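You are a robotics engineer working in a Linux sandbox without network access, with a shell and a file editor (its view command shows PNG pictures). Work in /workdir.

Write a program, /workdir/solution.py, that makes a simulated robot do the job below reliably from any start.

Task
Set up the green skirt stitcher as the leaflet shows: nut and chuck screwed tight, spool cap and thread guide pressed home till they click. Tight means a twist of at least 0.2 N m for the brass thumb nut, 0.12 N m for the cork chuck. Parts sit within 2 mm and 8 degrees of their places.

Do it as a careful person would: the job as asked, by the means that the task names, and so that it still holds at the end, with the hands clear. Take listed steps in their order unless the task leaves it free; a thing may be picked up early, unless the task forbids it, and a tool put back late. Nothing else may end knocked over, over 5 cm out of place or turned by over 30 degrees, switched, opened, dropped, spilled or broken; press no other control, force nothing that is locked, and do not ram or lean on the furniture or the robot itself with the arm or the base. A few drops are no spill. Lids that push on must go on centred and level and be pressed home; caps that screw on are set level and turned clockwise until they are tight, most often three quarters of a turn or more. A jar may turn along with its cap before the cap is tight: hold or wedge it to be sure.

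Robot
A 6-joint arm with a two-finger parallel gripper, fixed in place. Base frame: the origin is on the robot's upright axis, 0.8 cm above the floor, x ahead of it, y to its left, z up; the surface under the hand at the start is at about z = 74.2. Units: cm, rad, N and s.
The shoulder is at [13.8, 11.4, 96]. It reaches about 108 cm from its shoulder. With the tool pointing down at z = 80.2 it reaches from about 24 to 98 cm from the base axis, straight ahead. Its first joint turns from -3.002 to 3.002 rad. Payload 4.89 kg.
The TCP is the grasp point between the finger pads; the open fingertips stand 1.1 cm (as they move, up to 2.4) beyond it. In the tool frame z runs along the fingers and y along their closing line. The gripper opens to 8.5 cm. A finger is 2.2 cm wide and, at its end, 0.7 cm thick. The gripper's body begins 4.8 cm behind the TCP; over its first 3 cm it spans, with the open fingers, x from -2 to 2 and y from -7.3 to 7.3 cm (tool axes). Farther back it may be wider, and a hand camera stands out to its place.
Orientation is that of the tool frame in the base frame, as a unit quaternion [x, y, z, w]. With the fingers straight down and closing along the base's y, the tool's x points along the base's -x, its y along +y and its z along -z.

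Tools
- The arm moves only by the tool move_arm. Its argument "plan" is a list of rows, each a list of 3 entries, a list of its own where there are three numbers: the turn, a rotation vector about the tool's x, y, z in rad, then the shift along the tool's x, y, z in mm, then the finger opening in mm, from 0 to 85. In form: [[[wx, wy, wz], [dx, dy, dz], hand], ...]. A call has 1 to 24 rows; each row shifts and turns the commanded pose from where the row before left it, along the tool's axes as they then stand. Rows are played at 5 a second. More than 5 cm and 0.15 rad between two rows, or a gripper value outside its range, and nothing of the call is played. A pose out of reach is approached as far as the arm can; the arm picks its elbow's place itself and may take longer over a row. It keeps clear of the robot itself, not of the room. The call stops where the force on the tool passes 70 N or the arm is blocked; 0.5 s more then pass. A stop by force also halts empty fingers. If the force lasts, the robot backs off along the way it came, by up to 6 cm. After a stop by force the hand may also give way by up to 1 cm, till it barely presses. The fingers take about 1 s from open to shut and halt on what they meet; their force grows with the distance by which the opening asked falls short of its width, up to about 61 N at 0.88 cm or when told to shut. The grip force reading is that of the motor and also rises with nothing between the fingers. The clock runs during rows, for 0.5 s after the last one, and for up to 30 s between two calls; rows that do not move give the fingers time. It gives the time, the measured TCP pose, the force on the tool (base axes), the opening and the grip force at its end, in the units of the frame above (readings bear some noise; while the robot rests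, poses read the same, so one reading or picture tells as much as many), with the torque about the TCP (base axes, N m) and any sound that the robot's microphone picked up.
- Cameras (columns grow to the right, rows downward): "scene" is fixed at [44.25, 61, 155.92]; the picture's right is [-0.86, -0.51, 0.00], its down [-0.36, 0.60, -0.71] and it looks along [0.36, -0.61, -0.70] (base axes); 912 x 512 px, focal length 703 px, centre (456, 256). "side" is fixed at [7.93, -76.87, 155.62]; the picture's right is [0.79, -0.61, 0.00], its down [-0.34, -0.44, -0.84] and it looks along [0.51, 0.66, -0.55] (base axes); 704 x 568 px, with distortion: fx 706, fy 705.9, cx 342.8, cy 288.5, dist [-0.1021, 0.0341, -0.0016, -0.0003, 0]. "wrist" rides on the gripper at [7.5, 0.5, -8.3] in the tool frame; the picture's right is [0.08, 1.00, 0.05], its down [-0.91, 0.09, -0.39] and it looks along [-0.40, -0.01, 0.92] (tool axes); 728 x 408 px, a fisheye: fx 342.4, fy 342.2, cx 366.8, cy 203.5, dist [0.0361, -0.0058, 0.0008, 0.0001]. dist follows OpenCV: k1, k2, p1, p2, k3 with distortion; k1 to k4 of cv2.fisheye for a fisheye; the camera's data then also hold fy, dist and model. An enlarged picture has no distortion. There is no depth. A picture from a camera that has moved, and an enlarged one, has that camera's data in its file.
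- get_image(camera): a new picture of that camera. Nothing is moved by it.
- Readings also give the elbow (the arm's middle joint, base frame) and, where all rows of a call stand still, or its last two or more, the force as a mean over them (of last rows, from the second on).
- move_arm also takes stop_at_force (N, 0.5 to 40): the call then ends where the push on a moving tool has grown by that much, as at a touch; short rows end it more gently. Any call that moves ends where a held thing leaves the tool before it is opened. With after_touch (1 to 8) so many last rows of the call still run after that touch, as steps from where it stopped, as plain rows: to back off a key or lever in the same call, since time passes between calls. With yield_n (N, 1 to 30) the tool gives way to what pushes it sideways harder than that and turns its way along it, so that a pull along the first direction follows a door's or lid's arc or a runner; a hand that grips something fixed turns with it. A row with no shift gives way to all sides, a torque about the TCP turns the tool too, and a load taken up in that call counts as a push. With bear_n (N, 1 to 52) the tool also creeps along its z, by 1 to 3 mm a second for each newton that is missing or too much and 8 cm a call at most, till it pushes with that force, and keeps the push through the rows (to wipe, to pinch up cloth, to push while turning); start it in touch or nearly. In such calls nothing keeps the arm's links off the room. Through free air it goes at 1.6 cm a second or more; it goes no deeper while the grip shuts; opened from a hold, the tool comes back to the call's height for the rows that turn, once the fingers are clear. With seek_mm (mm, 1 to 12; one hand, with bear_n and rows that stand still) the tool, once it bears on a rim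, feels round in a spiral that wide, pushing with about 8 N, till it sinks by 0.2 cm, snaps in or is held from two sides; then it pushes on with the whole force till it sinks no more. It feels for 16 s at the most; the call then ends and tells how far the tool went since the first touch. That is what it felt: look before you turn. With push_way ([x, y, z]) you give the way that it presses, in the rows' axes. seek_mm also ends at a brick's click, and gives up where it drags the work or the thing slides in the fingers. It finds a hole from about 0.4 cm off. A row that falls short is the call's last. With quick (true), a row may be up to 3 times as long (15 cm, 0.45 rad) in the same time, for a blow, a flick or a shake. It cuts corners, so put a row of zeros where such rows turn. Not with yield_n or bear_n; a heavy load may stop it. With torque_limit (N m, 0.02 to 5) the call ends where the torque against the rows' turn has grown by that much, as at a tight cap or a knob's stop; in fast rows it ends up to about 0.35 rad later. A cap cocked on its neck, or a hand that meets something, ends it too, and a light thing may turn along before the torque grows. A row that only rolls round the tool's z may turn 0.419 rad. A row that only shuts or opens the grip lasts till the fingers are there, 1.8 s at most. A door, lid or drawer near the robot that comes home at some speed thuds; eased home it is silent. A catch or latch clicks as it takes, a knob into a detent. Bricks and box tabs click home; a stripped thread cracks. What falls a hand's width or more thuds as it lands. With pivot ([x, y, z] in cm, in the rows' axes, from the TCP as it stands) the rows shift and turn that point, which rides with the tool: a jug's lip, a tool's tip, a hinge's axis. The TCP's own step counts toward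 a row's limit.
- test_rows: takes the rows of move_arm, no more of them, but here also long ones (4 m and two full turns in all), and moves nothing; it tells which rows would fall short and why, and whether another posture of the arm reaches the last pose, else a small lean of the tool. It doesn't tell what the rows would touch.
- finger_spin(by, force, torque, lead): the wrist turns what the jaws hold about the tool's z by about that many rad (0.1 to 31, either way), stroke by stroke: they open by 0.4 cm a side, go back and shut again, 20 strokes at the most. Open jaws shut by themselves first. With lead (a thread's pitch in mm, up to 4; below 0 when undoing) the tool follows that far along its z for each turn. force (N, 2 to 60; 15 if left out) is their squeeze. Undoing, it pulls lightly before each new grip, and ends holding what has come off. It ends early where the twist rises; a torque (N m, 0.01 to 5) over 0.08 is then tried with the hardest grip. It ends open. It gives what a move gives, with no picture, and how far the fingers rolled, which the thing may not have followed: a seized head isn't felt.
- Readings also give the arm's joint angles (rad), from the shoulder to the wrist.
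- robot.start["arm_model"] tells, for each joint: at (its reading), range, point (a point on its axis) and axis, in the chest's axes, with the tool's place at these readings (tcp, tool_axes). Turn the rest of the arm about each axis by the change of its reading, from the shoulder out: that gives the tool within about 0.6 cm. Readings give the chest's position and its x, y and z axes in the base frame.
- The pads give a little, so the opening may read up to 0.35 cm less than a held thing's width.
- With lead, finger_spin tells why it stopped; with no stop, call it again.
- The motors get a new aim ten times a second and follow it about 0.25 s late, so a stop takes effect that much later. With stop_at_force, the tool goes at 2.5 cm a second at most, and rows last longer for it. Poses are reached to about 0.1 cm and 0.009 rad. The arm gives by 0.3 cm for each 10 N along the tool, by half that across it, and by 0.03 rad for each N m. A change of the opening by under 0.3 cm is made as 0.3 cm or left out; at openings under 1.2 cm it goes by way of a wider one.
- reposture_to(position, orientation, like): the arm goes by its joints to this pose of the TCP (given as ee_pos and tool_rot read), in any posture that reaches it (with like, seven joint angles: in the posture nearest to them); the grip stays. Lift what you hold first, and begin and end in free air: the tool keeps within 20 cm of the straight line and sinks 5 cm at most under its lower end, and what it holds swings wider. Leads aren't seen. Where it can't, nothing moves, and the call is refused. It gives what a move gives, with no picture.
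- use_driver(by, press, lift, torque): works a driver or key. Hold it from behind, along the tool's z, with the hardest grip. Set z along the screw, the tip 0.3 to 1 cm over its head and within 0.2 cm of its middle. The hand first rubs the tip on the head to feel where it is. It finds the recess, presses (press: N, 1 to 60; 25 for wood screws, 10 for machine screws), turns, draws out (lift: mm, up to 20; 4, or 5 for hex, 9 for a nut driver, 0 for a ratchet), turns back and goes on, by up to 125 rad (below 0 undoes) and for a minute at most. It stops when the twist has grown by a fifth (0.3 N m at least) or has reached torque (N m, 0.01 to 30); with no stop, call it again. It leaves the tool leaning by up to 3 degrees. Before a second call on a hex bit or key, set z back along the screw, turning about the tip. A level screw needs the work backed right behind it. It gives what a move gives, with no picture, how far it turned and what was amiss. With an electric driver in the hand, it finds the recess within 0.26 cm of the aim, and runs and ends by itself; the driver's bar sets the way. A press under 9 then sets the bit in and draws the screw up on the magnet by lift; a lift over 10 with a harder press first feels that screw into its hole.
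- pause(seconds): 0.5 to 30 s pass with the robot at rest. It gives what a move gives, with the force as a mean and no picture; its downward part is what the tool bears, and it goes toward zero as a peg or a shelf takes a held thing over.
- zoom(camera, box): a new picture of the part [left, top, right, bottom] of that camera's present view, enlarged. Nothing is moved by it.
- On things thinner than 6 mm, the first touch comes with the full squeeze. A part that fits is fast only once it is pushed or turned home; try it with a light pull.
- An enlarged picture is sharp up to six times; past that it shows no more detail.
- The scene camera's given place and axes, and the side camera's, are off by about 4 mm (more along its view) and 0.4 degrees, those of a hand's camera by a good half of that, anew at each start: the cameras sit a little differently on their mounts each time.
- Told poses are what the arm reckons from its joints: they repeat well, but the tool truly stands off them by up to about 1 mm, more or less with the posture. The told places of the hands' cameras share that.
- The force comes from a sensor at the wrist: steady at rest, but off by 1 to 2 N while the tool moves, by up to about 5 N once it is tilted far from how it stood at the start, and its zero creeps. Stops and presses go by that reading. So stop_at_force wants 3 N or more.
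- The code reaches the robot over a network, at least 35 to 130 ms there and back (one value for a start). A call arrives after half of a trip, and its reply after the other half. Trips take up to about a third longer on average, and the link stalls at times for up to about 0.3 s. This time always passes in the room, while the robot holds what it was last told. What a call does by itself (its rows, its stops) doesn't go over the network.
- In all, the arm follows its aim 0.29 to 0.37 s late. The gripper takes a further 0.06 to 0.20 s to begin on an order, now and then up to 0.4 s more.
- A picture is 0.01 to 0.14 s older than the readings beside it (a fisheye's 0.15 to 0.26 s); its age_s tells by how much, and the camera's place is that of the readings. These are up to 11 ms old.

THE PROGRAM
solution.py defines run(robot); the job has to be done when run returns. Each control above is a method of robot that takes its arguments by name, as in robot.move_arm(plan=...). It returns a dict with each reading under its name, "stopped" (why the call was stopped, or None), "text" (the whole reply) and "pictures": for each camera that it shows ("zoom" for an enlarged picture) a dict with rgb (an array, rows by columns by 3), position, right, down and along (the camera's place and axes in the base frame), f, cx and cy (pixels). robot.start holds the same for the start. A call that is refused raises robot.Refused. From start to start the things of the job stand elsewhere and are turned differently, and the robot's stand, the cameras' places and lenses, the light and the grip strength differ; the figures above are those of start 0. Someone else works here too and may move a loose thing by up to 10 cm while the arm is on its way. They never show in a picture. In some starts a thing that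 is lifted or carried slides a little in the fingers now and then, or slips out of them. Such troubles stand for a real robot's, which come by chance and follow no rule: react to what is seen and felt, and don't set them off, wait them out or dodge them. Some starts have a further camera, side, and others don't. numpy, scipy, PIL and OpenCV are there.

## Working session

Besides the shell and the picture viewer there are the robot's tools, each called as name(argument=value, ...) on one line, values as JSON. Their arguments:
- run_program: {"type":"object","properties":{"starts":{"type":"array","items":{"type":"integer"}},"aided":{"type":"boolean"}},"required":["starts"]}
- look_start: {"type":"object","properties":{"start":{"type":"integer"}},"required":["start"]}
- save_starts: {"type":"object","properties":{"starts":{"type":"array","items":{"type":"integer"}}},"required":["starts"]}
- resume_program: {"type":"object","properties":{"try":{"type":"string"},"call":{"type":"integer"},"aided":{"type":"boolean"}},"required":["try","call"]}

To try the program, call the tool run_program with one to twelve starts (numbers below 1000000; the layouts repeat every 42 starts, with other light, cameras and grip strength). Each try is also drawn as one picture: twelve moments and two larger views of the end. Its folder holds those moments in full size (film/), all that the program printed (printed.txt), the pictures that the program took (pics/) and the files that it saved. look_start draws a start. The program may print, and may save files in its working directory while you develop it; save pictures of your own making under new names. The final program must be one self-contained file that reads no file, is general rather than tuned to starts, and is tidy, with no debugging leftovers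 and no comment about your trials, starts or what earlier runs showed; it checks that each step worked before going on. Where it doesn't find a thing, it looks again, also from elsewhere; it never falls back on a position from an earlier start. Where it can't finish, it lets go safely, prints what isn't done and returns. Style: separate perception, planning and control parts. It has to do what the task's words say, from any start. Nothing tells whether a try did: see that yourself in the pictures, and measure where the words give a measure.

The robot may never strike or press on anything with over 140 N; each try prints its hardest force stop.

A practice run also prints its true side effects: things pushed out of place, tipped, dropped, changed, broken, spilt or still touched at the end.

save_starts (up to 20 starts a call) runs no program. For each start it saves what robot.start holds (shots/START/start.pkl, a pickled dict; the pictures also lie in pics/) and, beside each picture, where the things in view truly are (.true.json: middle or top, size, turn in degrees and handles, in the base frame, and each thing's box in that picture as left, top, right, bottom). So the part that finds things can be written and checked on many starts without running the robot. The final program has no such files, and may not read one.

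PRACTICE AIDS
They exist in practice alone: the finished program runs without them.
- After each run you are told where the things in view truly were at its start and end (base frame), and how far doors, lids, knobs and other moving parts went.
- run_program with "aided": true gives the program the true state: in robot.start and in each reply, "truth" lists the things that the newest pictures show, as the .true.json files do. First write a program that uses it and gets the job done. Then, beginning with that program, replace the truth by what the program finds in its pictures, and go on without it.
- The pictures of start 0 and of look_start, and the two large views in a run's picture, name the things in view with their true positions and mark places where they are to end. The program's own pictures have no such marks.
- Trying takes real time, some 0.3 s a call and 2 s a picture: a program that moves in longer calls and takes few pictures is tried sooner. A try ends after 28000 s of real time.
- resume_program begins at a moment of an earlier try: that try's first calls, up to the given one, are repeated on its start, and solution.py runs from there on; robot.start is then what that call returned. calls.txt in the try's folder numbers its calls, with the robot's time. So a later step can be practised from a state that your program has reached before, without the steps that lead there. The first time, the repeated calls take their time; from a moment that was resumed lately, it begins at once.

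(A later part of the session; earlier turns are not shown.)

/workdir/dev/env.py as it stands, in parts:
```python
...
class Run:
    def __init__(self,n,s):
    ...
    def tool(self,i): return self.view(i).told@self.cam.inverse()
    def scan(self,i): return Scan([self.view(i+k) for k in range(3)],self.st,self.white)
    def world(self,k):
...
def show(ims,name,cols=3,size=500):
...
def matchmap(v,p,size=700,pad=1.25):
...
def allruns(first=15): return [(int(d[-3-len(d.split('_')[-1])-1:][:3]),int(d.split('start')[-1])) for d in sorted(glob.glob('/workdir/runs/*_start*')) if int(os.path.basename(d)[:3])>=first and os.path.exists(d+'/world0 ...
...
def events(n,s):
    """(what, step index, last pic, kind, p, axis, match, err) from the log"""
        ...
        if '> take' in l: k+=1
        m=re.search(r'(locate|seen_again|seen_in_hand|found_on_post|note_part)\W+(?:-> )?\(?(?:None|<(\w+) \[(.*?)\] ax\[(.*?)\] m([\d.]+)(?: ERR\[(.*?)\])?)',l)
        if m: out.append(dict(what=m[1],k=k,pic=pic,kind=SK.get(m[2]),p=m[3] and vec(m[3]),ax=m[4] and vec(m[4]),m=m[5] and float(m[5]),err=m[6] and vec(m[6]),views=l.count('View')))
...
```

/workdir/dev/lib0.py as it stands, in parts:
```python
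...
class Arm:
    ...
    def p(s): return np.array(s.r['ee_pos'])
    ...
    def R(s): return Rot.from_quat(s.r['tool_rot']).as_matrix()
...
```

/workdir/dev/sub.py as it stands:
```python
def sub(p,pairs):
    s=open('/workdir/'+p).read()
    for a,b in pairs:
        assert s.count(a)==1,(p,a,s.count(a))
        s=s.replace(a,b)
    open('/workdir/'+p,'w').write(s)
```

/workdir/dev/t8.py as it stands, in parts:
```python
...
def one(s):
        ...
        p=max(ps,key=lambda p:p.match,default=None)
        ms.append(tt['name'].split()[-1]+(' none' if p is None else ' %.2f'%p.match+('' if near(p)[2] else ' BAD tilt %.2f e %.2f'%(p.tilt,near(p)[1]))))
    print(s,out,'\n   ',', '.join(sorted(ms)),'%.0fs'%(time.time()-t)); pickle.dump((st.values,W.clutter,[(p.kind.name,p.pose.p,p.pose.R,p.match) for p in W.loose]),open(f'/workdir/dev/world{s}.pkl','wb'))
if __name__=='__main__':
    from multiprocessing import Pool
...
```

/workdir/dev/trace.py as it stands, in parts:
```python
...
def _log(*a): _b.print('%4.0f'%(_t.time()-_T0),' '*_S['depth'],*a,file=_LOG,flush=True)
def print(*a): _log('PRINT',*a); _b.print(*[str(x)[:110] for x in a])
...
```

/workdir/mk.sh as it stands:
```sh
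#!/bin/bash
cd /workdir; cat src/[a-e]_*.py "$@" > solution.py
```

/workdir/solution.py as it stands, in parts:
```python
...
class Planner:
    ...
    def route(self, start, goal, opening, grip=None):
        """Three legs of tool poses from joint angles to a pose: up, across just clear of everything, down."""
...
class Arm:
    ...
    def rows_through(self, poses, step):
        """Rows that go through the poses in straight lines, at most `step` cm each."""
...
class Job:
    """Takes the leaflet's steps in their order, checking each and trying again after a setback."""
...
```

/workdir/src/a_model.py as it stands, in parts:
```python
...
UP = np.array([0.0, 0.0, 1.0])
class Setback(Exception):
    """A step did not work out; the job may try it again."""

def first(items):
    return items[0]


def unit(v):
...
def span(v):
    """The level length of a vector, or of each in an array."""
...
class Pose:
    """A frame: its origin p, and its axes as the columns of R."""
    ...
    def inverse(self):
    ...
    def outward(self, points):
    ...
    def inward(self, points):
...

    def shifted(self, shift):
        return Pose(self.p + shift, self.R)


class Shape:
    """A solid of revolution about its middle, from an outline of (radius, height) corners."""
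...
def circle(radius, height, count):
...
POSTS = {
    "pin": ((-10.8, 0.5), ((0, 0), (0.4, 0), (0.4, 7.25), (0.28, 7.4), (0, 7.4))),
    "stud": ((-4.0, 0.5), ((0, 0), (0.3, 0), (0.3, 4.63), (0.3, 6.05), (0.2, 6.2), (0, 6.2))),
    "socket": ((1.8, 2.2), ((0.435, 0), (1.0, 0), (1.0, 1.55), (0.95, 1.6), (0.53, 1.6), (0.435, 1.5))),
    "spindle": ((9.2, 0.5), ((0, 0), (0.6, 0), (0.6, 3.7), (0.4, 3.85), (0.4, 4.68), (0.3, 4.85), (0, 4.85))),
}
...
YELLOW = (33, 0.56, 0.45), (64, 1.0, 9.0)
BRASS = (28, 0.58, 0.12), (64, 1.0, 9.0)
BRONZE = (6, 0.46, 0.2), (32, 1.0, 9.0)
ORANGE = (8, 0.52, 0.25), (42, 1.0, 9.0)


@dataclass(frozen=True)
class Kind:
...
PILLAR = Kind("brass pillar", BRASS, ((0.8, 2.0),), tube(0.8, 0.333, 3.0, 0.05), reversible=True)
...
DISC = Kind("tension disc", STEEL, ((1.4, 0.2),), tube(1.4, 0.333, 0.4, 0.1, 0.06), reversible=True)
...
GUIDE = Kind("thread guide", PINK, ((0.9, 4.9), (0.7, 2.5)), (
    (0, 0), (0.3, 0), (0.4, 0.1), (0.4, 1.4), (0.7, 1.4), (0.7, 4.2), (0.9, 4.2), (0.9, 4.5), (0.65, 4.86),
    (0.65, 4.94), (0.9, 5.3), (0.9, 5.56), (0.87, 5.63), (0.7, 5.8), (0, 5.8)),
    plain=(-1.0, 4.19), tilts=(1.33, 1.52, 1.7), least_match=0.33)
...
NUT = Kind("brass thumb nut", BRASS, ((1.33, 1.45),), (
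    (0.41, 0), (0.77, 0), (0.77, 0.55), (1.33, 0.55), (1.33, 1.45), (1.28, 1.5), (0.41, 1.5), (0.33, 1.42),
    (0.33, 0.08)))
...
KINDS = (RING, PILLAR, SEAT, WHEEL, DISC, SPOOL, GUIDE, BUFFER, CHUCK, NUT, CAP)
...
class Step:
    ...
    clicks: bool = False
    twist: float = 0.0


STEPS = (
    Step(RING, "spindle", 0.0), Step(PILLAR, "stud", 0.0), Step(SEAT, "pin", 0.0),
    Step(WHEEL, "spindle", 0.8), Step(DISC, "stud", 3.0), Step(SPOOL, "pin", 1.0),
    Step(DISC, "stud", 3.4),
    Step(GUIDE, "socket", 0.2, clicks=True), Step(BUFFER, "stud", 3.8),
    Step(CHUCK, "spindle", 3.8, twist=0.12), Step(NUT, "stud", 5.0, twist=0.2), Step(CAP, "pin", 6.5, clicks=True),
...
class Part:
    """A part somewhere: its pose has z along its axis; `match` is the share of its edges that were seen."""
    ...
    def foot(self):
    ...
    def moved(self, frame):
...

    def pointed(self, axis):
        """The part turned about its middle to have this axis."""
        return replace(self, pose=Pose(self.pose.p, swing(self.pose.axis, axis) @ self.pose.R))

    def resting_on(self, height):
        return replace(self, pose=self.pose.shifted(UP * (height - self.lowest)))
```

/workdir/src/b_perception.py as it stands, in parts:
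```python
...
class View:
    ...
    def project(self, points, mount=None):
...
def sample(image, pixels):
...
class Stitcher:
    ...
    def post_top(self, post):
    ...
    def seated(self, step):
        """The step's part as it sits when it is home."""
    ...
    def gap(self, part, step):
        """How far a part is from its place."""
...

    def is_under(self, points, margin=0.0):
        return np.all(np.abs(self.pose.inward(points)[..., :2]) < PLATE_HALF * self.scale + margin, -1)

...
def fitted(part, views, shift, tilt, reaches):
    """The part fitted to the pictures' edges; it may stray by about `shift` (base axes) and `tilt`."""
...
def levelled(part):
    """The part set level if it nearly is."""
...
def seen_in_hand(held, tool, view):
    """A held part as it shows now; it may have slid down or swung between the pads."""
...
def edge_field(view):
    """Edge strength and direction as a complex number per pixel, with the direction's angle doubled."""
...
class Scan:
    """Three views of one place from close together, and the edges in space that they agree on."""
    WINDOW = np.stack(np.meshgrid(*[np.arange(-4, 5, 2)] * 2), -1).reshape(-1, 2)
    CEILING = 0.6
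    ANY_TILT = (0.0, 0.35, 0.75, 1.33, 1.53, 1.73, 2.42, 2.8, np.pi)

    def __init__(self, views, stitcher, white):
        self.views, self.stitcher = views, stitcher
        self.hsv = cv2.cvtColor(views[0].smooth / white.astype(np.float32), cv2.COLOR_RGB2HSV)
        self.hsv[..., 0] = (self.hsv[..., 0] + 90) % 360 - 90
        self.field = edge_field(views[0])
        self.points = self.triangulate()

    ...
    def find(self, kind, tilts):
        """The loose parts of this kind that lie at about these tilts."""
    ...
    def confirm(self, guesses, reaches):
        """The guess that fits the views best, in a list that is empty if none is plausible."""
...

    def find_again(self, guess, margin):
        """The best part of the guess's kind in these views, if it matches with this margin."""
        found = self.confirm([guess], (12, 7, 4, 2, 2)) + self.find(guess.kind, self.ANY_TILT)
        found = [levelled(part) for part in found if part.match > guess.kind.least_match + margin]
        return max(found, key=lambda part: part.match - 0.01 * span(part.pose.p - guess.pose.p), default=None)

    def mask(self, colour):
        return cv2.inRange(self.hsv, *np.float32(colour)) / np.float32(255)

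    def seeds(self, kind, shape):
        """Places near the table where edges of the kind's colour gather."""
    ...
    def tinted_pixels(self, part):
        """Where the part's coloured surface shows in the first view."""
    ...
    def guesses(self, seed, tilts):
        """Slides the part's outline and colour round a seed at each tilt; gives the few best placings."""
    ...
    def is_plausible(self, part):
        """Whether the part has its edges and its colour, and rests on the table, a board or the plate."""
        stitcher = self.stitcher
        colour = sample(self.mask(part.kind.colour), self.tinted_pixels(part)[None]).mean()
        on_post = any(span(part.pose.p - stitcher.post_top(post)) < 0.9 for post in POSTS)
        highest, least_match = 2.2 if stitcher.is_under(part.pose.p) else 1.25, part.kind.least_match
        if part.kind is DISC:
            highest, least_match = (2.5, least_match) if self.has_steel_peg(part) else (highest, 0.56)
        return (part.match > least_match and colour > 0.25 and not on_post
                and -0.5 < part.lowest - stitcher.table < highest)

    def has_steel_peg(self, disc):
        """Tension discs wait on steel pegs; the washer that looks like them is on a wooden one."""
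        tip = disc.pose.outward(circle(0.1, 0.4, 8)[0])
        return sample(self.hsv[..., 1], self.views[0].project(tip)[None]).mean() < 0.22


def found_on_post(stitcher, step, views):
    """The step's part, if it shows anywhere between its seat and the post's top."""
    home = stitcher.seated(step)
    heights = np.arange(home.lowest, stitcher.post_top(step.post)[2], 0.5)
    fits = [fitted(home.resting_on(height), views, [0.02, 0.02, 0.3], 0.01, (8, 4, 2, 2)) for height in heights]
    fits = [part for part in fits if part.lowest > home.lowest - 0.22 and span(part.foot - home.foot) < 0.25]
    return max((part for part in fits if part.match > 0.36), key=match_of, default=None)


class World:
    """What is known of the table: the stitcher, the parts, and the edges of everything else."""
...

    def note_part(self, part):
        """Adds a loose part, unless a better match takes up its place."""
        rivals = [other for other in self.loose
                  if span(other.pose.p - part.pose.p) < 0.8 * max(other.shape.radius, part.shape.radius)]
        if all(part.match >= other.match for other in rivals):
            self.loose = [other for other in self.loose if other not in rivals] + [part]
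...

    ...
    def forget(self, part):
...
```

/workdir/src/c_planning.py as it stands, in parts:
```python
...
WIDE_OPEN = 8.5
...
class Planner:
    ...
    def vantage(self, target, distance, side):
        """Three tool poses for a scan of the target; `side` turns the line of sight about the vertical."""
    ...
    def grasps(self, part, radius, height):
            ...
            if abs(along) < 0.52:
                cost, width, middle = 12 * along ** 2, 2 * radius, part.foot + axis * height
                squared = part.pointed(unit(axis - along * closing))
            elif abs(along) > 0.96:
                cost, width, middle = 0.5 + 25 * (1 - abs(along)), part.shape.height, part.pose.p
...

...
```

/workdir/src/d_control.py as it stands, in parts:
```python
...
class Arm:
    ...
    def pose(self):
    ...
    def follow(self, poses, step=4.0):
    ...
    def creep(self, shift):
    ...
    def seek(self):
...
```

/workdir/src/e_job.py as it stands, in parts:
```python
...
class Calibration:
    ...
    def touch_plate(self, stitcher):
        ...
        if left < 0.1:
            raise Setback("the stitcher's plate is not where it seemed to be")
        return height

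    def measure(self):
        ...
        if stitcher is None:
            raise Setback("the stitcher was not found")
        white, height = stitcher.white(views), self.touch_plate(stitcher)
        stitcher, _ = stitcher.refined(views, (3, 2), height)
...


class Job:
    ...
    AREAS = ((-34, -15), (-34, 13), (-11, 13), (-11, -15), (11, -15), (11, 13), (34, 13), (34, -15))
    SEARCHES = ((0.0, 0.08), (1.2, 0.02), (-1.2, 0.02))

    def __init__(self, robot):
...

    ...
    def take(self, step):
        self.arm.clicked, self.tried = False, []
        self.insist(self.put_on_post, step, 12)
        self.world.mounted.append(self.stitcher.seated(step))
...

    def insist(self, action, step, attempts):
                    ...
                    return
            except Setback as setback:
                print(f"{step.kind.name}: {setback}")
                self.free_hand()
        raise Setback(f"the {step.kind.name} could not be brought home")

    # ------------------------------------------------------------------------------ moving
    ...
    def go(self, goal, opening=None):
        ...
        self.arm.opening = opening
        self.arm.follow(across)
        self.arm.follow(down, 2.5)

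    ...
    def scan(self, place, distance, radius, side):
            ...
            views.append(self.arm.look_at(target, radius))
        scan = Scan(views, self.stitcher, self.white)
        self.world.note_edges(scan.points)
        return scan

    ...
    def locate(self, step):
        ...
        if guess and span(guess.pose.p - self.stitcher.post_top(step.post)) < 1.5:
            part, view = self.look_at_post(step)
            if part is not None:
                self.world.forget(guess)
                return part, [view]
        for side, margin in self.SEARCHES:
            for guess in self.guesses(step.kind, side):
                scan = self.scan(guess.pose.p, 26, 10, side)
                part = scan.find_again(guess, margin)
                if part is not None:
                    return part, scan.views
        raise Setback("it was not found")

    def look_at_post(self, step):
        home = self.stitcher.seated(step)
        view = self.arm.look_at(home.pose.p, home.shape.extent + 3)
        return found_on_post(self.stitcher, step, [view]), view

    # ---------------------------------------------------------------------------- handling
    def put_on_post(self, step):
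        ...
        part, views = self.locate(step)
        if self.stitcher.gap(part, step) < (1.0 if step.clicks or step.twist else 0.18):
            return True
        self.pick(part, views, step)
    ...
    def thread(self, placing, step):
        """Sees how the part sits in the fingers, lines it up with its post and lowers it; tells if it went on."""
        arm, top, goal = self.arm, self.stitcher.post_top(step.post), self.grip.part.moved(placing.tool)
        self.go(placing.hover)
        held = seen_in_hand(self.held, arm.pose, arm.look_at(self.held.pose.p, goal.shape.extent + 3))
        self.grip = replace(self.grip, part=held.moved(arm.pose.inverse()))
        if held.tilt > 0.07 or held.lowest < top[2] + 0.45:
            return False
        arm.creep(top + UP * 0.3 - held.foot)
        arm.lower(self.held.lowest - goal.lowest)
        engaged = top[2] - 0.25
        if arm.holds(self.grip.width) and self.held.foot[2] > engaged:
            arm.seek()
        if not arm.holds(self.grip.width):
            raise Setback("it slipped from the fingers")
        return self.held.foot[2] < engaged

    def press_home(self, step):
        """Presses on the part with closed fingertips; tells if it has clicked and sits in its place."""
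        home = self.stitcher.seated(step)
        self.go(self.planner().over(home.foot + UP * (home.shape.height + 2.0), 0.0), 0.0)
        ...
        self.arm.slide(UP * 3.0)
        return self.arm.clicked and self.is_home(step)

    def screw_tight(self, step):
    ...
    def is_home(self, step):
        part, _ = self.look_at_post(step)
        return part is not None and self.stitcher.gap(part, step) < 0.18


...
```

```bash
cd /workdir/dev && cat > p.py <<'E'
from sub import sub
sub('src/a_model.py',[
('''BRASS = (28, 0.58, 0.12), (64, 1.0, 9.0)
''','''BRASS = (25, 0.56, 0.12), (64, 1.0, 9.0)
'''),
('''ORANGE = (8, 0.52, 0.25), (42, 1.0, 9.0)
''','''ORANGE = (8, 0.52, 0.25), (42, 1.0, 9.0)
COLOUR_LEEWAY = (-8, -0.1, -0.1), (8, 0.1, 0.15)
ANY_PALE = (0, 0.15, 1.0)
'''),
('''    def pointed(self, axis):
''','''    def shifted(self, shift):
        return replace(self, pose=self.pose.shifted(shift))

    def pointed(self, axis):
'''),
('''
    def resting_on(self, height):
        return replace(self, pose=self.pose.shifted(UP * (height - self.lowest)))
''','')])
sub('src/b_perception.py',[
('''    """Three views of one place from close together, and the edges in space that they agree on."""
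''','''    """Three views of one place from close together, and the edges in space that they agree on.

    A lenient scan accepts parts whose colours and edges match less well.
    """
'''),
('''    def __init__(self, views, stitcher, white):
        self.views, self.stitcher = views, stitcher
''','''    def __init__(self, views, stitcher, white, lenient):
        self.views, self.stitcher, self.lenient = views, stitcher, lenient
'''),
('''        self.field = edge_field(views[0])
''','''        self.hsv[views[0].smooth.min(-1) > self.BURNT_OUT] = ANY_PALE
        self.field = edge_field(views[0])
'''),
('''    CEILING = 0.6
''','''    CEILING = 0.6
    BURNT_OUT = 225
'''),
('''    def find_again(self, guess, margin):
        """The best part of the guess's kind in these views, if it matches with this margin."""
        found = self.confirm([guess], (12, 7, 4, 2, 2)) + self.find(guess.kind, self.ANY_TILT)
        found = [levelled(part) for part in found if part.match > guess.kind.least_match + margin]
''','''    def find_again(self, guess):
        """The best part of the guess's kind in these views, or None if none matches well."""
        least_match = guess.kind.least_match + (0.02 if self.lenient else 0.08)
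        found = self.confirm([guess], (12, 7, 4, 2, 2)) + self.find(guess.kind, self.ANY_TILT)
        found = [levelled(part) for part in found if part.match > least_match]
'''),
('''        return cv2.inRange(self.hsv, *np.float32(colour)) / np.float32(255)
''','''        limits = np.float32(colour) + self.lenient * np.float32(COLOUR_LEEWAY)
        return cv2.inRange(self.hsv, *limits) / np.float32(255)
'''),
('''        return sample(self.hsv[..., 1], self.views[0].project(tip)[None]).mean() < 0.22
''','''        return span(disc.pose.axis) < 0.25 and sample(self.hsv[..., 1], self.views[0].project(tip)[None]).mean() < 0.22
'''),
('''def found_on_post(stitcher, step, views):
    """The step's part, if it shows anywhere between its seat and the post's top."""
    home = stitcher.seated(step)
    heights = np.arange(home.lowest, stitcher.post_top(step.post)[2], 0.5)
    fits = [fitted(home.resting_on(height), views, [0.02, 0.02, 0.3], 0.01, (8, 4, 2, 2)) for height in heights]
    fits = [part for part in fits if part.lowest > home.lowest - 0.22 and span(part.foot - home.foot) < 0.25]
    return max((part for part in fits if part.match > 0.36), key=match_of, default=None)
''','''def found_on_post(stitcher, step, views, plays):
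    """The step's part, if it shows between its seat and the post's top, about one of `plays` off its line."""
    home = stitcher.seated(step)
    rises = np.arange(-0.4, stitcher.post_top(step.post)[2] - home.lowest + 0.2, 0.4)
    fits = [fitted(home.shifted(shift), views, [0.02 + play / 4] * 2 + [0.3], 0.01 + play / 6, (8, 4, 2, 2))
            for rise, play in product(rises, plays) for shift in circle(play, rise, int(1 + 12 * np.sqrt(play)))[0]]
    part = max(fits, key=lambda fit: fit.match - 0.3 * min(stitcher.gap(fit, step), 0.3))
    return part if part.match > 0.36 and part.lowest > home.lowest - 0.25 else None
''')])
sub('src/c_planning.py',[
('''                cost, width, middle = 12 * along ** 2, 2 * radius, part.foot + axis * height
                squared = part.pointed(unit(axis - along * closing))
''','''                cost, width, middle = 12 * along ** 2 + 80 * along ** 4, 2 * radius, part.foot + axis * height
                squared = part.pointed(unit(axis - along * closing))
                squared = squared.shifted(middle - squared.foot - squared.pose.axis * height)
''')])
sub('src/e_job.py',[
('''    SEARCHES = ((0.0, 0.08), (1.2, 0.02), (-1.2, 0.02))
''','''    SIDES = (0.0, 1.2, -1.2)
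    TOLERANCE = 0.2
'''),
('''        self.arm.clicked, self.tried = False, []
''','''        self.tried = []
'''),
('''        self.arm.follow(across)
''','''        self.arm.follow(across, 2.0 if self.grip else 4.0)
'''),
('''        scan = Scan(views, self.stitcher, self.white)
''','''        scan = Scan(views, self.stitcher, self.white, lenient=side != self.SIDES[0])
'''),
('''            part, view = self.look_at_post(step)
            if part is not None:
                self.world.forget(guess)
                return part, [view]
        for side, margin in self.SEARCHES:
            for guess in self.guesses(step.kind, side):
                scan = self.scan(guess.pose.p, 26, 10, side)
                part = scan.find_again(guess, margin)
                if part is not None:
                    return part, scan.views
        raise Setback("it was not found")

    def look_at_post(self, step):
        home = self.stitcher.seated(step)
        view = self.arm.look_at(home.pose.p, home.shape.extent + 3)
        return found_on_post(self.stitcher, step, [view]), view
''','''            part, views = self.look_at_post(step, step.stands_off + self.TOLERANCE)
            if part is not None:
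                self.world.forget(guess)
                return part, views
        for side in self.SIDES:
            for guess in self.guesses(step.kind, side):
                scan = self.scan(guess.pose.p, 26, 10, side)
                part = scan.find_again(guess)
                if part is not None and (side == self.SIDES[-1] or not self.tried_in_vain(part)):
                    return part, scan.views
        raise Stuck(f"the {step.kind.name} was not found")

    def tried_in_vain(self, part):
        return sum(span(tool.p - part.pose.p) < part.shape.extent + 1.0 for tool in self.tried) >= 4

    def look_at_post(self, step, tolerance):
        """The step's part as it shows at its post, or None, and the views; a second one settles any doubt."""
        home = self.stitcher.seated(step)
        views = [self.arm.look_at(home.pose.p, home.shape.extent + 3)]
        part = found_on_post(self.stitcher, step, views, (0.0, 0.07))
        if not self.stitcher.has_on(part, step, tolerance):
            self.go(self.planner().vantage(home.pose.p, 20, 1.6)[0], WIDE_OPEN)
            views.append(self.arm.look_at(home.pose.p, home.shape.extent + 3))
            part = found_on_post(self.stitcher, step, views, (0.0, 0.07, 0.3, 0.6))
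        return part, views

    def look_at_held(self):
        """Sees how the part sits in the fingers by now."""
        arm, held = self.arm, self.held
        held = seen_in_hand(held, arm.pose, arm.look_at(held.pose.p, held.shape.extent + 3))
        if held.match < 0.2:
            raise Setback("it does not show between the fingers")
        self.grip = replace(self.grip, part=held.moved(arm.pose.inverse()))
'''),
('''        if self.stitcher.gap(part, step) < (1.0 if step.clicks or step.twist else 0.18):
''','''        if self.stitcher.has_on(part, step, step.stands_off + self.TOLERANCE):
'''),
('''        """Sees how the part sits in the fingers, lines it up with its post and lowers it; tells if it went on."""
''','''        """Lines the held part up with its post and lowers it; tells if it went on."""
'''),
('''        held = seen_in_hand(self.held, arm.pose, arm.look_at(self.held.pose.p, goal.shape.extent + 3))
        self.grip = replace(self.grip, part=held.moved(arm.pose.inverse()))
        if held.tilt > 0.07 or held.lowest < top[2] + 0.45:
            return False
        arm.creep(top + UP * 0.3 - held.foot)
''','''        self.look_at_held()
        if self.held.tilt > 0.07 or self.held.lowest < top[2] + 0.45:
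            return False
        arm.clicked = False
        arm.creep(top + UP * 0.3 - self.held.foot)
'''),
('''            arm.seek()
''','''            arm.seek()
            self.look_at_held()
'''),
('''        return self.held.foot[2] < engaged
''','''        return self.held.foot[2] < engaged and span(self.held.foot - top) < 0.3
'''),
('''        """Presses on the part with closed fingertips; tells if it has clicked and sits in its place."""
''','''        """Presses on the part with closed fingertips till it has clicked; tells if it sits in its place."""
'''),
('''        return self.arm.clicked and self.is_home(step)
''','''        self.arm.clicked = False
        return self.is_home(step)
'''),
('''        part, _ = self.look_at_post(step)
        return part is not None and self.stitcher.gap(part, step) < 0.18
''','''        part, _ = self.look_at_post(step, self.TOLERANCE)
        return self.stitcher.has_on(part, step, self.TOLERANCE)
'''),
('''        raise Setback(f"the {step.kind.name} could not be brought home")
''','''        raise Stuck(f"the {step.kind.name} could not be brought home")
'''),
('''            raise Setback("the stitcher's plate is not where it seemed to be")
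''','''            raise Stuck("the stitcher's plate is not where it seemed to be")
'''),
('''            raise Setback("the stitcher was not found")
''','''            raise Stuck("the stitcher was not found")
'''),
('''    except Setback as setback:
        print(f"Stopped: {setback}.")
''','''    except (Setback, Stuck) as reason:
        print(f"Stopped: {reason}.")
''')])
sub('src/a_model.py',[
('''def first(items):
''','''class Stuck(Exception):
    """The job can't go on."""


def first(items):
'''),
('''    twist: float = 0.0

''','''    twist: float = 0.0

    @property
    def stands_off(self):
        """How far over its seat the part may stay until it is pressed or screwed down."""
        return 0.8 if self.clicks or self.twist else 0.0

''')])
sub('src/b_perception.py',[
('''    def is_under(self, points, margin=0.0):
''','''    def has_on(self, part, step, tolerance):
        """Whether there is a part that is in line with the step's post and this close to its place."""
        return (part is not None and self.gap(part, step) < tolerance and part.tilt < 0.12
                and span(part.foot - self.post_top(step.post)) < 0.25)

    def is_under(self, points, margin=0.0):
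''')])
sub('dev/env.py',[('''def scan(self,i): return Scan([self.view(i+k) for k in range(3)],self.st,self.white)''','''def scan(self,i,lenient=False): return Scan([self.view(i+k) for k in range(3)],self.st,self.white,lenient)''')])
E
python p.py; nproc; cat > t15.py <<'E'
from env import *
from multiprocessing import Pool
import time
def job(a):
    n,s=a; R=Run(n,s); out=[]; seen=set()
    for e in events(n,s):
        if e['what']!='found_on_post': continue
        st=STEPS[e['k']]; v=R.view(e['pic']); t=time.time(); p=found_on_post(R.st,st,[v],(0,.07)); t=time.time()-t
        stage=int(e['k'] in seen); seen.add(e['k']); home=R.st.seated(st)
        neg=None
        if e['k']==4: neg=found_on_post(R.st,STEPS[6],[v],(0,.07)); neg=neg and (round(neg.match,2),(neg.foot-R.st.seated(STEPS[6]).foot).round(2))
        out.append((n,s,e['k'],stage,p and p.match,p and (p.foot-home.foot),p and p.tilt,e['m'],None if e['p'] is None else e['p']-home.pose.p,t,neg))
    return out
if __name__=='__main__':
    O=sum(Pool(3).map(job,allruns(16)),[]); pickle.dump(O,open('o15.pkl','wb'))
    for k in range(12):
      for stage in (0,1):
        o=[x for x in O if x[2]==k and x[3]==stage]
        if not o: continue
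        g=[x for x in o if x[4]]; D=np.array([x[5] for x in g]); old=np.array([x[8] for x in o if x[7]])
        print(k,stage,STEPS[k].kind.name,len(g),'/',len(o),'m min %.2f'%min(x[4] for x in g),'lat max %.2f'%span(D).max(),'dz %.2f..%.2f'%(D[:,2].min(),D[:,2].max()),'old %.2f..%.2f'%(old[:,2].min(),old[:,2].max()),'tilt %.2f'%max(x[6] for x in g),'t %.1f'%np.mean([x[9] for x in o]),[x[10] for x in o if x[10]])
E
OMP_NUM_THREADS=1 python t15.py
```

```text
2
0 0 bronze ring 21 / 21 m min 0.56 lat max 0.08 dz -0.08..0.02 old -0.11..0.05 tilt 0.00 t 1.7 []
1 0 brass pillar 21 / 21 m min 0.60 lat max 0.07 dz -0.09..0.01 old -0.07..0.06 tilt 0.01 t 1.6 []
2 0 spool seat 21 / 21 m min 0.59 lat max 0.07 dz -0.07..0.03 old -0.07..0.09 tilt 0.01 t 2.4 []
3 0 hand wheel 21 / 21 m min 0.52 lat max 0.07 dz -0.05..0.03 old -0.09..0.08 tilt 0.01 t 2.3 []
4 0 tension disc 21 / 21 m min 0.70 lat max 0.07 dz -0.04..0.07 old -0.06..0.07 tilt 0.00 t 1.0 []
5 0 thread spool 21 / 21 m min 0.56 lat max 0.08 dz -0.08..0.08 old -0.10..0.15 tilt 0.01 t 3.2 []
6 0 tension disc 21 / 21 m min 0.66 lat max 0.07 dz -0.04..0.03 old -0.07..0.09 tilt 0.01 t 0.9 []
7 0 thread guide 19 / 20 m min 0.57 lat max 0.09 dz -0.00..0.15 old -0.00..0.14 tilt 0.02 t 0.6 []
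7 1 thread guide 19 / 19 m min 0.64 lat max 0.03 dz -0.02..0.04 old -0.03..0.05 tilt 0.00 t 0.6 []
8 0 tension buffer 19 / 19 m min 0.62 lat max 0.07 dz -0.09..0.04 old -0.10..0.04 tilt 0.01 t 0.7 []
9 0 cork chuck 19 / 19 m min 0.57 lat max 0.08 dz 0.32..0.55 old 0.31..0.54 tilt 0.01 t 0.6 []
9 1 cork chuck 19 / 19 m min 0.57 lat max 0.05 dz 0.05..0.11 old 0.04..0.10 tilt 0.00 t 0.7 []
10 0 brass thumb nut 19 / 19 m min 0.63 lat max 0.08 dz 0.49..0.78 old 0.48..0.74 tilt 0.01 t 0.5 []
10 1 brass thumb nut 17 / 17 m min 0.64 lat max 0.07 dz -0.02..0.08 old -0.04..0.04 tilt 0.01 t 0.6 []
11 0 spool cap 17 / 17 m min 0.72 lat max 0.11 dz 0.07..0.22 old 0.03..0.23 tilt 0.01 t 0.4 []
11 1 spool cap 17 / 17 m min 0.68 lat max 0.07 dz 0.02..0.09 old 0.02..0.12 tilt 0.01 t 0.4 []
```

```bash
cd /workdir/dev && cat > p.py <<'E'
from sub import sub
sub('src/a_model.py',[('''        return 0.8 if self.clicks or self.twist else 0.0
''','''        return 0.8 if self.twist else 0.3 if self.clicks else 0.0
''')])
sub('src/e_job.py',[
('''        self.tried = []
''','''        self.arm.clicked, self.tried = False, []
'''),
('''        """Presses on the part with closed fingertips till it has clicked; tells if it sits in its place."""
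''','''        """Presses on the part with closed fingertips; tells if it has clicked and sits in its place."""
'''),
('''        self.arm.clicked = False
        return self.is_home(step)
''','''        return self.arm.clicked and self.is_home(step)
''')])
E
python p.py; cat > t16.py <<'E'
from env import *
from multiprocessing import Pool
import time
LEN=int(sys.argv[1])
def job(a):
    n,s=a; R=Run(n,s); T={}; t=time.time()
    for e in events(n,s):
        if e['what']=='locate' and e['k'] not in T: T[e['k']]=e
    W=World(R.st); K=(GUIDE,PILLAR,NUT,DISC) if not LEN else KINDS; found=[]
    for i in range(8):
        sc=R.scan(9+3*i,LEN)
        for k in K: found+=sc.find(k,k.tilts)
    out='%s t%.0f '%(a,time.time()-t)
    for k in K:
        out+=' | '+k.name.split()[-1]
        for p in found:
            if p.kind is k:
                ok=any(e['kind'] is k and span(e['p']-p.pose.p)<1 for e in T.values())
                out+=' %.2f'%p.match+('' if ok else '!%s'%R.st.pose.inward(p.pose.p).round(0))
    print(out,flush=True)
if __name__=='__main__': Pool(2).map(job,eval(sys.argv[2]),1)
E
OMP_NUM_THREADS=1 timeout 570 python t16.py 0 "[(20,12),(17,3),(17,2),(17,9),(16,14),(20,10)]"
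```

```text
(20, 12) t130  | guide 0.37![-19.  23.   0.] 0.37![-19.  23.   0.] 0.37![-19.  23.   0.] 0.33![-19.  24.   0.] 0.34![-19.  24.   0.] 0.36![-6. -4. -0.] 0.35![-6. -4. -0.] 0.36![ 0. -4.  0.] 0.37![-0. -4.  0.] 0.35![-5. -4.  0.] 0.61 0.37![-0. -4.  0.] 0.61 0.35![-5. -4.  0.] 0.58 0.58 | pillar 0.63 0.63 0.73 0.73 | nut 0.58![ -0. -15.   1.] 0.58![ -0. -15.   1.] 0.68 0.74 | disc 0.69 0.68 0.47![ 2. 13.  0.] 0.69 0.70 0.68 0.58 0.52 0.69 0.70 0.71 0.69
(17, 3) t130  | guide 0.42![-2. -5.  0.] 0.43![-6. -5.  0.] 0.77 0.44![-6. -5.  0.] 0.42![-1. -5.  0.] 0.43![-6. -5.  0.] 0.40![-6. -5. -0.] 0.42![-1. -5.  0.] 0.56 0.40![-3. -5. -0.] 0.56 0.39![-6. -5. -0.] 0.38![-3. -5.  0.] 0.43![ 0. -5. -0.] 0.42![ 0. -5.  0.] 0.43![ 0. -5. -0.] 0.64 | pillar 0.45![30.  8. -0.] 0.63 0.62 | nut 0.57 0.75 0.47![-8.  9.  0.] 0.78 | disc 0.71 0.72 0.46 0.63 0.68 0.71
(17, 9) t48  | guide 0.37![-0. -5.  0.] 0.37![-0. -5.  0.] 0.37![ 0. -5.  0.] 0.39![ 0. -5.  0.] 0.38![ 0. -5. -0.] 0.79 0.81 0.81 0.81 | pillar 0.68 0.67 | nut 0.77 0.58 | disc 0.70 0.71 0.72 0.68
(16, 14) t57  | guide 0.51 0.52 0.36![-0. -5. -0.] 0.36![-2. -5. -0.] 0.44 | pillar 0.67 0.68 | nut 0.77 0.75 | disc 0.68 0.70 0.67 0.69
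(20, 10) t34  | guide 0.51 0.51 0.49 0.43 | pillar 0.52![22. -6. -0.] 0.70 | nut 0.75 0.76 | disc 0.69 0.70 0.70 0.72
(17, 2) t218  | guide 0.35![-17.  23.  -0.] 0.55 0.55 0.55 0.35![ 0. -5. -0.] 0.33![-7. -5. -0.] 0.34![-0. -5.  0.] 0.60 0.36![ 0. -5. -0.] 0.35![-6. -5. -1.] 0.38![ 0. -5. -0.] 0.60 0.60 0.39![ 0. -5.  0.] 0.60 0.60 0.40![ 0. -5.  0.] 0.41![ 0. -5. -0.] 0.60 0.59 | pillar 0.78 0.50![27.  9. -0.] 0.72 | nut 0.76 0.76 0.81 | disc 0.73 0.52 0.72 0.69
```

```bash
cd /workdir/dev && cat > p.py <<'E'
from sub import sub
sub('src/a_model.py',[('''BRASS = (25, 0.56, 0.12)''','''BRASS = (27, 0.57, 0.12)''')])
sub('src/b_perception.py',[
('''        """Whether the part has its edges and its colour, and rests on the table, a board or the plate."""
        stitcher = self.stitcher
        colour = sample(self.mask(part.kind.colour), self.tinted_pixels(part)[None]).mean()
        on_post = any(span(part.pose.p - stitcher.post_top(post)) < 0.9 for post in POSTS)
        highest, least_match = 2.2 if stitcher.is_under(part.pose.p) else 1.25, part.kind.least_match
        if part.kind is DISC:
            highest, least_match = (2.5, least_match) if self.has_steel_peg(part) else (highest, 0.56)
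        return (part.match > least_match and colour > 0.25 and not on_post
                and -0.5 < part.lowest - stitcher.table < highest)
''','''        """Whether the part has its edges and its colour, and rests on the table, a board or the plate."""
        stitcher, least_match = self.stitcher, part.kind.least_match
        colour = sample(self.mask(part.kind.colour), self.tinted_pixels(part)[None]).mean()
        on_post = any(span(part.pose.p - stitcher.post_top(post)) < 0.9 for post in POSTS)
        lowest = stitcher.pose.p[2] - 0.35 if stitcher.is_under(part.pose.p, -0.3) else stitcher.table - 0.5
        highest = stitcher.pose.p[2] + 2.0 if stitcher.is_under(part.pose.p) else stitcher.table + 1.25
        if part.kind is DISC:
            highest, least_match = (stitcher.table + 2.5, least_match) if self.has_steel_peg(part) else (highest, 0.56)
        return (part.match > least_match and colour > 0.25 and lowest < part.lowest < highest
                and not on_post and not self.is_printed(part))

    def is_printed(self, part):
        """Whether the part lies in a rising sheet of edges, as the pictures on a leaflet do."""
        offsets = self.points - part.pose.p
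        distances = np.linalg.norm(offsets, axis=1) - part.shape.extent
        sheet = offsets[(distances > 0.5) & (distances < 7.0) & (offsets[:, 2] > 1.0)]
        if len(sheet) < 40:
            return False
        variances, axes = np.linalg.eigh(np.cov(sheet.T))
        return variances[0] < 0.4 ** 2 and variances[1] > 0.8 ** 2 and abs(sheet.mean(0) @ axes[:, 0]) < 0.6
'''),
('''    def note_part(self, part):
        """Adds a loose part, unless a better match takes up its place."""
        rivals = [other for other in self.loose
                  if span(other.pose.p - part.pose.p) < 0.8 * max(other.shape.radius, part.shape.radius)]
        if all(''','''    def rivals(self, part):
        """The loose parts that were noted in this one's place."""
        return [other for other in self.loose
                if span(other.pose.p - part.pose.p) < 0.8 * max(other.shape.radius, part.shape.radius)]

    def is_another_kind(self, part):
        return any(other.kind is not part.kind and other.match > part.match for other in self.rivals(part))

    def note_part(self, part):
        """Adds a loose part, unless a better match takes up its place."""
        rivals = self.rivals(part)
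        if all(''')])
sub('src/e_job.py',[
('''                if part is not None and (side == self.SIDES[-1] or not self.tried_in_vain(part)):
''','''                if part is not None and (side == self.SIDES[-1] or not self.is_doubtful(part)):
'''),
('''    def tried_in_vain(self, part):
        return sum(span(tool.p - part.pose.p) < part.shape.extent + 1.0 for tool in self.tried) >= 4
''','''    def is_doubtful(self, part):
        """Whether another kind matches better in the part's place, or grasps there came to nothing."""
        grasps = sum(span(tool.p - part.pose.p) < part.shape.extent + 1.0 for tool in self.tried)
        return grasps >= 5 or self.world.is_another_kind(part)
''')])
E
python p.py; OMP_NUM_THREADS=1 timeout 570 python t16.py 0 "[(20,12),(17,3),(17,2),(17,9),(20,18),(20,17)]"
```

```text
(17, 3) t132  | guide 0.77 0.56 0.56 0.64 | pillar 0.46![30.  8. -0.] 0.63 0.62 | nut 0.57 0.75 0.78 | disc 0.71 0.72 0.46 0.63 0.68 0.71
(20, 12) t134  | guide 0.37![-19.  23.   0.] 0.37![-19.  23.   0.] 0.37![-19.  23.   0.] 0.61 0.61 0.58 0.58 | pillar 0.63 0.63 0.73 0.73 | nut 0.68 0.74 | disc 0.69 0.68 0.47![ 2. 13.  0.] 0.69 0.70 0.68 0.58 0.52 0.69 0.70 0.71 0.69
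(17, 9) t45  | guide 0.79 0.81 0.81 0.81 | pillar 0.68 0.67 | nut 0.77 0.58 | disc 0.70 0.71 0.72 0.68
(20, 18) t37  | guide 0.52 | pillar 0.65 0.64 0.71 | nut 0.74![ 5. -9. -1.] 0.80![ 5. -9. -1.] | disc 0.73 0.73 0.69 0.71
(20, 17) t33  | guide 0.54 | pillar 0.71 0.74 | nut 0.72 0.79 | disc 0.75 0.75 0.71 0.69
(17, 2) t208  | guide 0.35![-17.  23.  -0.] 0.55 0.55 0.55 0.60 0.60 0.60 0.60 0.60 0.60 0.59 | pillar 0.45![27.  9.  0.] 0.78 0.50![27.  9. -0.] 0.72 | nut 0.76 0.76 0.81 | disc 0.73 0.52 0.72 0.69
```

```bash
cd /workdir/dev && cat > t13.py <<'E'
from env import *
ims=[]
for (n,s),q in (((20,12),(-19,23,0)),((17,2),(-17,23,0))):
    R=Run(n,s); sc=R.scan(9+3*2); P=R.st.pose.outward(q); sh=Shape(GUIDE.outline,R.st.scale)
    for seed in sc.seeds(GUIDE,sh):
        if span(seed-P)<4:
            for p in sc.confirm(sc.guesses(Part(GUIDE,sh,Pose(seed,np.eye(3))),GUIDE.tilts),(7,4,2,2)):
                o=sc.points-p.pose.p; d=np.linalg.norm(o,axis=1)-sh.extent; S=o[(d>.5)&(d<7)&(o[:,2]>1)]
                va,ax=np.linalg.eigh(np.cov(S.T)); print(s,p.match,len(S),np.sqrt(va),S.mean(0)@ax[:,0],p.lowest-R.st.table); ims.append(matchmap(sc.views[0],p,pad=3))
show(ims[:1]+ims[-1:],'a',2,600)
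E
OMP_NUM_THREADS=1 python t13.py
```

```text
Traceback (most recent call last):
  File "/workdir/dev/t13.py", line 10, in <module>
    show(ims[:1]+ims[-1:],'a',2,600)
    ~~~~^^^^^^^^^^^^^^^^^^^^^^^^^^^^
  File "/workdir/dev/env.py", line 40, in show
    ims=[cv2.resize(i,(size,size*i.shape[0]//i.shape[1]),interpolation=cv2.INTER_AREA) for i in ims]; H=max(i.shape[0] for i in ims)
                                                                                                        ~~~^^^^^^^^^^^^^^^^^^^^^^^^^
ValueError: max() iterable argument is empty
```

View /workdir/v/a.png

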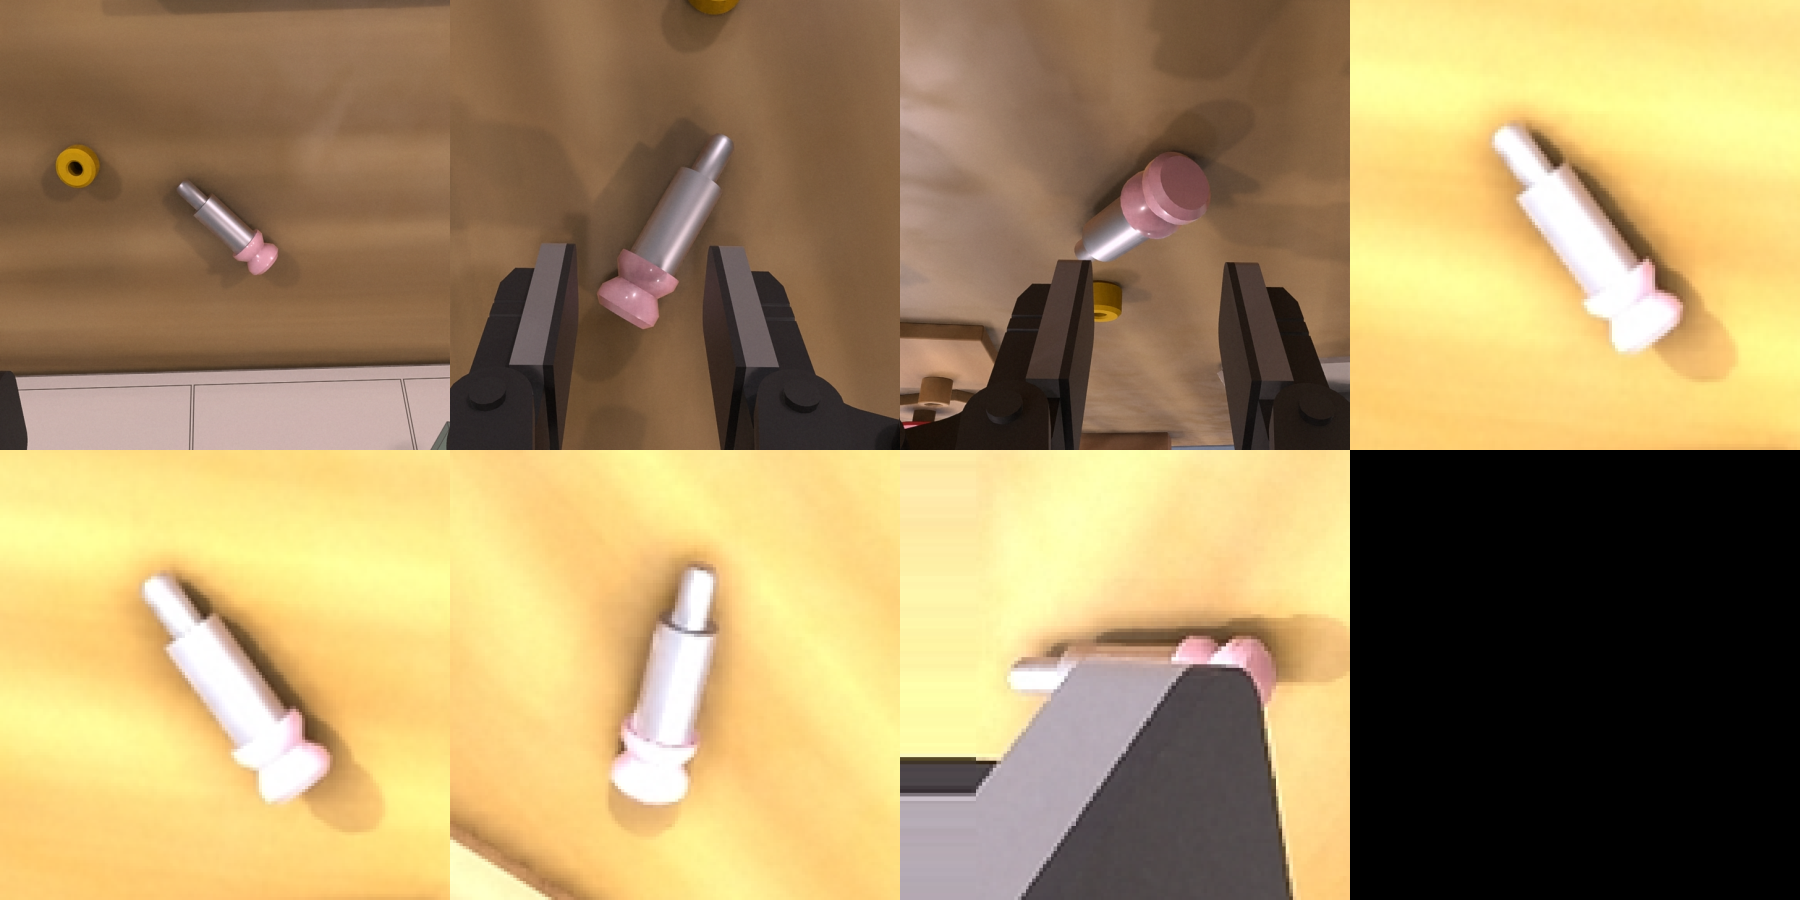

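```bash
cd /workdir/dev && sed -i 's/9+3\*2/9+3*1/' t13.py && OMP_NUM_THREADS=1 python t13.py
```

```text
12 0.3725069598768087 180 [0.89328134 1.17496818 1.95942835] 0.52194113136419 0.7763137080477662
12 0.3716788893190168 179 [0.89451241 1.16926766 1.95731689] 0.48499529803701613 0.7986304738529668
12 0.3723054259665146 180 [0.89328134 1.17496818 1.95942835] 0.5240878332539721 0.7779007730197094
2 0.34712212381913704 49 [0.13172401 0.50428954 0.7699987 ] 0.11210679174958488 0.35733825104811956
```

```bash
cd /workdir/dev && python - <<'E'
import re
s=open('/workdir/src/b_perception.py').read()
a=s.index('    def is_printed'); b=s.index('    def has_steel_peg')
s=s[:a]+s[b:]
s=s.replace('''        return (part.match > least_match and colour > 0.25 and lowest < part.lowest < highest
                and not on_post and not self.is_printed(part))
''','''        return part.match > least_match and colour > 0.25 and lowest < part.lowest < highest and not on_post
''')
open('/workdir/src/b_perception.py','w').write(s)
E
cat > drops.py <<'E'

_rng=np.random.default_rng(int(_t.time()*1000)%100000); _go=Job.go; _dropped=set(); _SKIP=set()
def _g(self,goal,opening=None):
    k=len(self.done)
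    if not self.grip or k in _dropped or k in _SKIP: return _go(self,goal,opening)
    _dropped.add(k); arm=self.arm
    up,across,down=self.planner().route(arm.joints,goal,arm.opening,self.grip)
    arm.follow(up); rows=arm.rows_through(across,2.0); n=int(_rng.integers(1,len(rows)+1)); rows=rows[:n]
    arm.play(rows[:-3]); o=arm.opening; arm.opening=min(o+2.0,8.5); arm.play(rows[-3:]); arm.opening=o; arm.play([arm.STILL]*3)
    raise Setback('TEST DROP')
Job.go=_g
_st=Job.screw_tight
Job.screw_tight=lambda self,step: True
E
cd ..; ./mk.sh dev/trace.py; python -c "import ast;ast.parse(open('solution.py').read())"
```

```text
(no output)
```

run_program(starts=[17,18], aided=true)

```text
start 17: the program ran to its end; ended at 1023 s after 531 calls; force stops 0; side effects: none; picture: runs/021_start17/film.png
truly, at the start (base frame, cm): spool seat middle [78.3, 61.8, 74.8], turned -77.0 degrees; thread spool middle [56.5, 36.6, 76.9], turned -46.0 degrees; brass pillar middle [62.3, 26.8, 75.8], turned -94.0 degrees; tension disc middle [62.4, 5.9, 76.2], turned -96.0 degrees; tension disc middle [60.7, 0.2, 76.2], turned 86.0 degrees; tension buffer middle [85.8, 7.7, 74.9], turned 89.0 degrees; bronze ring middle [71.4, 50.4, 74.7], turned 124.0 degrees; hand wheel middle [85.0, 49.7, 75.8], turned -25.0 degrees; spool cap middle [51.0, 50.3, 75.1], turned 105.0 degrees; brass thumb nut middle [60.2, 16.8, 75.1], turned 117.0 degrees; thread guide middle [88.2, 14.1, 75.1], turned -54.0 degrees; cork chuck middle [83.9, 42.2, 75.6], turned -112.0 degrees
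truly, at the end (base frame, cm): spool seat middle [72.1, 33.9, 76.3], turned -64.0 degrees; thread spool middle [72.1, 33.9, 79.3], turned -53.0 degrees; brass pillar middle [72.5, 27.6, 77.2], turned -95.0 degrees; tension disc middle [72.4, 27.6, 78.8], turned -67.0 degrees; tension disc middle [72.5, 27.6, 79.2], turned 147.0 degrees; tension buffer middle [72.4, 27.6, 79.9], turned 135.0 degrees; bronze ring middle [73.3, 15.5, 76.2], turned 103.0 degrees; hand wheel middle [73.3, 15.4, 78.0], turned -46.0 degrees; spool cap middle [72.1, 33.9, 82.6], turned 82.0 degrees; brass thumb nut middle [72.5, 27.6, 81.2], turned 4.0 degrees; thread guide middle [74.4, 22.3, 78.7], turned -150.0 degrees; cork chuck middle [73.3, 15.4, 80.7], turned 117.0 degrees; parts board middle [68.2, 1.1, 75.5], turned -106.0 degrees; leaflet middle [105.8, 23.8, 88.4], turned -87.0 degrees; red disc middle [67.1, -13.8, 76.2], turned 106.0 degrees
The stitcher is set up.

start 18: the program ran to its end; ended at 1008 s after 488 calls; force stops 0; side effects: none; picture: runs/021_start18/film.png
truly, at the start (base frame, cm): spool seat middle [72.3, 20.9, 74.7], turned -49.0 degrees; thread spool middle [103.9, 32.5, 76.8], turned -157.0 degrees; brass pillar middle [90.4, 2.2, 75.6], turned 103.0 degrees; tension disc middle [71.7, -5.6, 76.1], turned 75.0 degrees; tension disc middle [68.5, -10.8, 76.1], turned 50.0 degrees; tension buffer middle [96.1, 4.8, 74.8], turned 140.0 degrees; bronze ring middle [102.8, 15.7, 74.6], turned 142.0 degrees; hand wheel middle [89.6, 35.6, 75.6], turned -53.0 degrees; spool cap middle [84.6, 42.8, 74.9], turned -47.0 degrees; brass thumb nut middle [74.5, 8.5, 74.9], turned 110.0 degrees; thread guide middle [69.8, 1.8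, 74.9], turned 102.0 degrees; cork chuck middle [74.4, 26.4, 75.5], turned -149.0 degrees; parts board middle [76.2, -12.0, 75.4], turned -122.0 degrees
truly, at the end (base frame, cm): spool seat middle [87.7, 20.5, 76.2], turned -74.0 degrees; thread spool middle [87.7, 20.6, 79.3], turned 175.0 degrees; brass pillar middle [86.0, 14.3, 77.2], turned 105.0 degrees; tension disc middle [86.1, 14.3, 78.8], turned 44.0 degrees; tension disc middle [86.0, 14.2, 79.2], turned 47.0 degrees; tension buffer middle [86.0, 14.2, 79.9], turned 123.0 degrees; bronze ring middle [82.9, 2.0, 76.1], turned 123.0 degrees; hand wheel middle [82.9, 2.0, 77.9], turned -80.0 degrees; spool cap middle [87.7, 20.5, 82.7], turned -54.0 degrees; brass thumb nut middle [86.0, 14.2, 81.2], turned -100.0 degrees; thread guide middle [86.2, 8.5, 78.7], turned 162.0 degrees; cork chuck middle [82.9, 2.0, 80.7], turned -173.0 degrees; parts board middle [76.2, -11.9, 75.4], turned -122.0 degrees; leaflet middle [116.2, 2.6, 88.1], turned -102.0 degrees
The stitcher is set up.
```

```bash
cd /workdir && export OMP_NUM_THREADS=1 && python dev/dig.py 21 | cut -c1-500; cat >> dev/drops.py <<'E'
_tk2=Job.take
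def _tk3(self,step):
    if any(s.post==step.post for s in _FAILED): self.done.append(step); return
    try: _tk2(self,step)
    except Stuck as e: print('STUCK',e); _FAILED.append(step); self.done.append(step); self.free_hand()
_FAILED=[]; Job.take=_tk3
_p0=print
def print(*a):
    if 'TEST DROP' in a[0]: _log('PRINT DROP')
    else: _p0(*a)
E
./mk.sh dev/trace.py dev/drops.py
```

```text
## 021_start17
   459s guide: loc0.67 G(lean0.0 w1.66) again0.66 free loc0.55 G(lean1.0 w1.66) again0.57 T(c0.54 lean0.6) hand0.72 post0.66 loc0.66 <snap F[-3.4 -1.4 28.7]> post0.78
   885s cap: loc0.88 G(lean0.0 w2.59) again0.80 T(c0.08 lean0.0) hand0.74 post0.84 loc0.84 <snap F[-0.2 -0.2 23.9]> post0.78
    [929s @112 The stitcher is set up.]
   mins {'loc': 0.55, 'again': 0.57, 'hand': 0.37, 'post': 0.57}
## 021_start18
   492s guide: loc0.64 G(lean0.6 w1.72) again0.67 T(c1.29 lean0.9) hand0.67 post0.69 loc0.69 <snap  stopped in row 11: the force on the tool changed by as F[0.2 0.7 1.2]> post0.79
   867s cap: loc0.84 G(lean0.0 w2.67) again0.81 T(c0.08 lean0.0) hand0.74 post0.89 loc0.89 <snap F[-3.1 -0.6 11.7]> post0.83
    [911s @108 The stitcher is set up.]
   mins {'loc': 0.55, 'again': 0.59, 'hand': 0.37, 'post': 0.55}
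```

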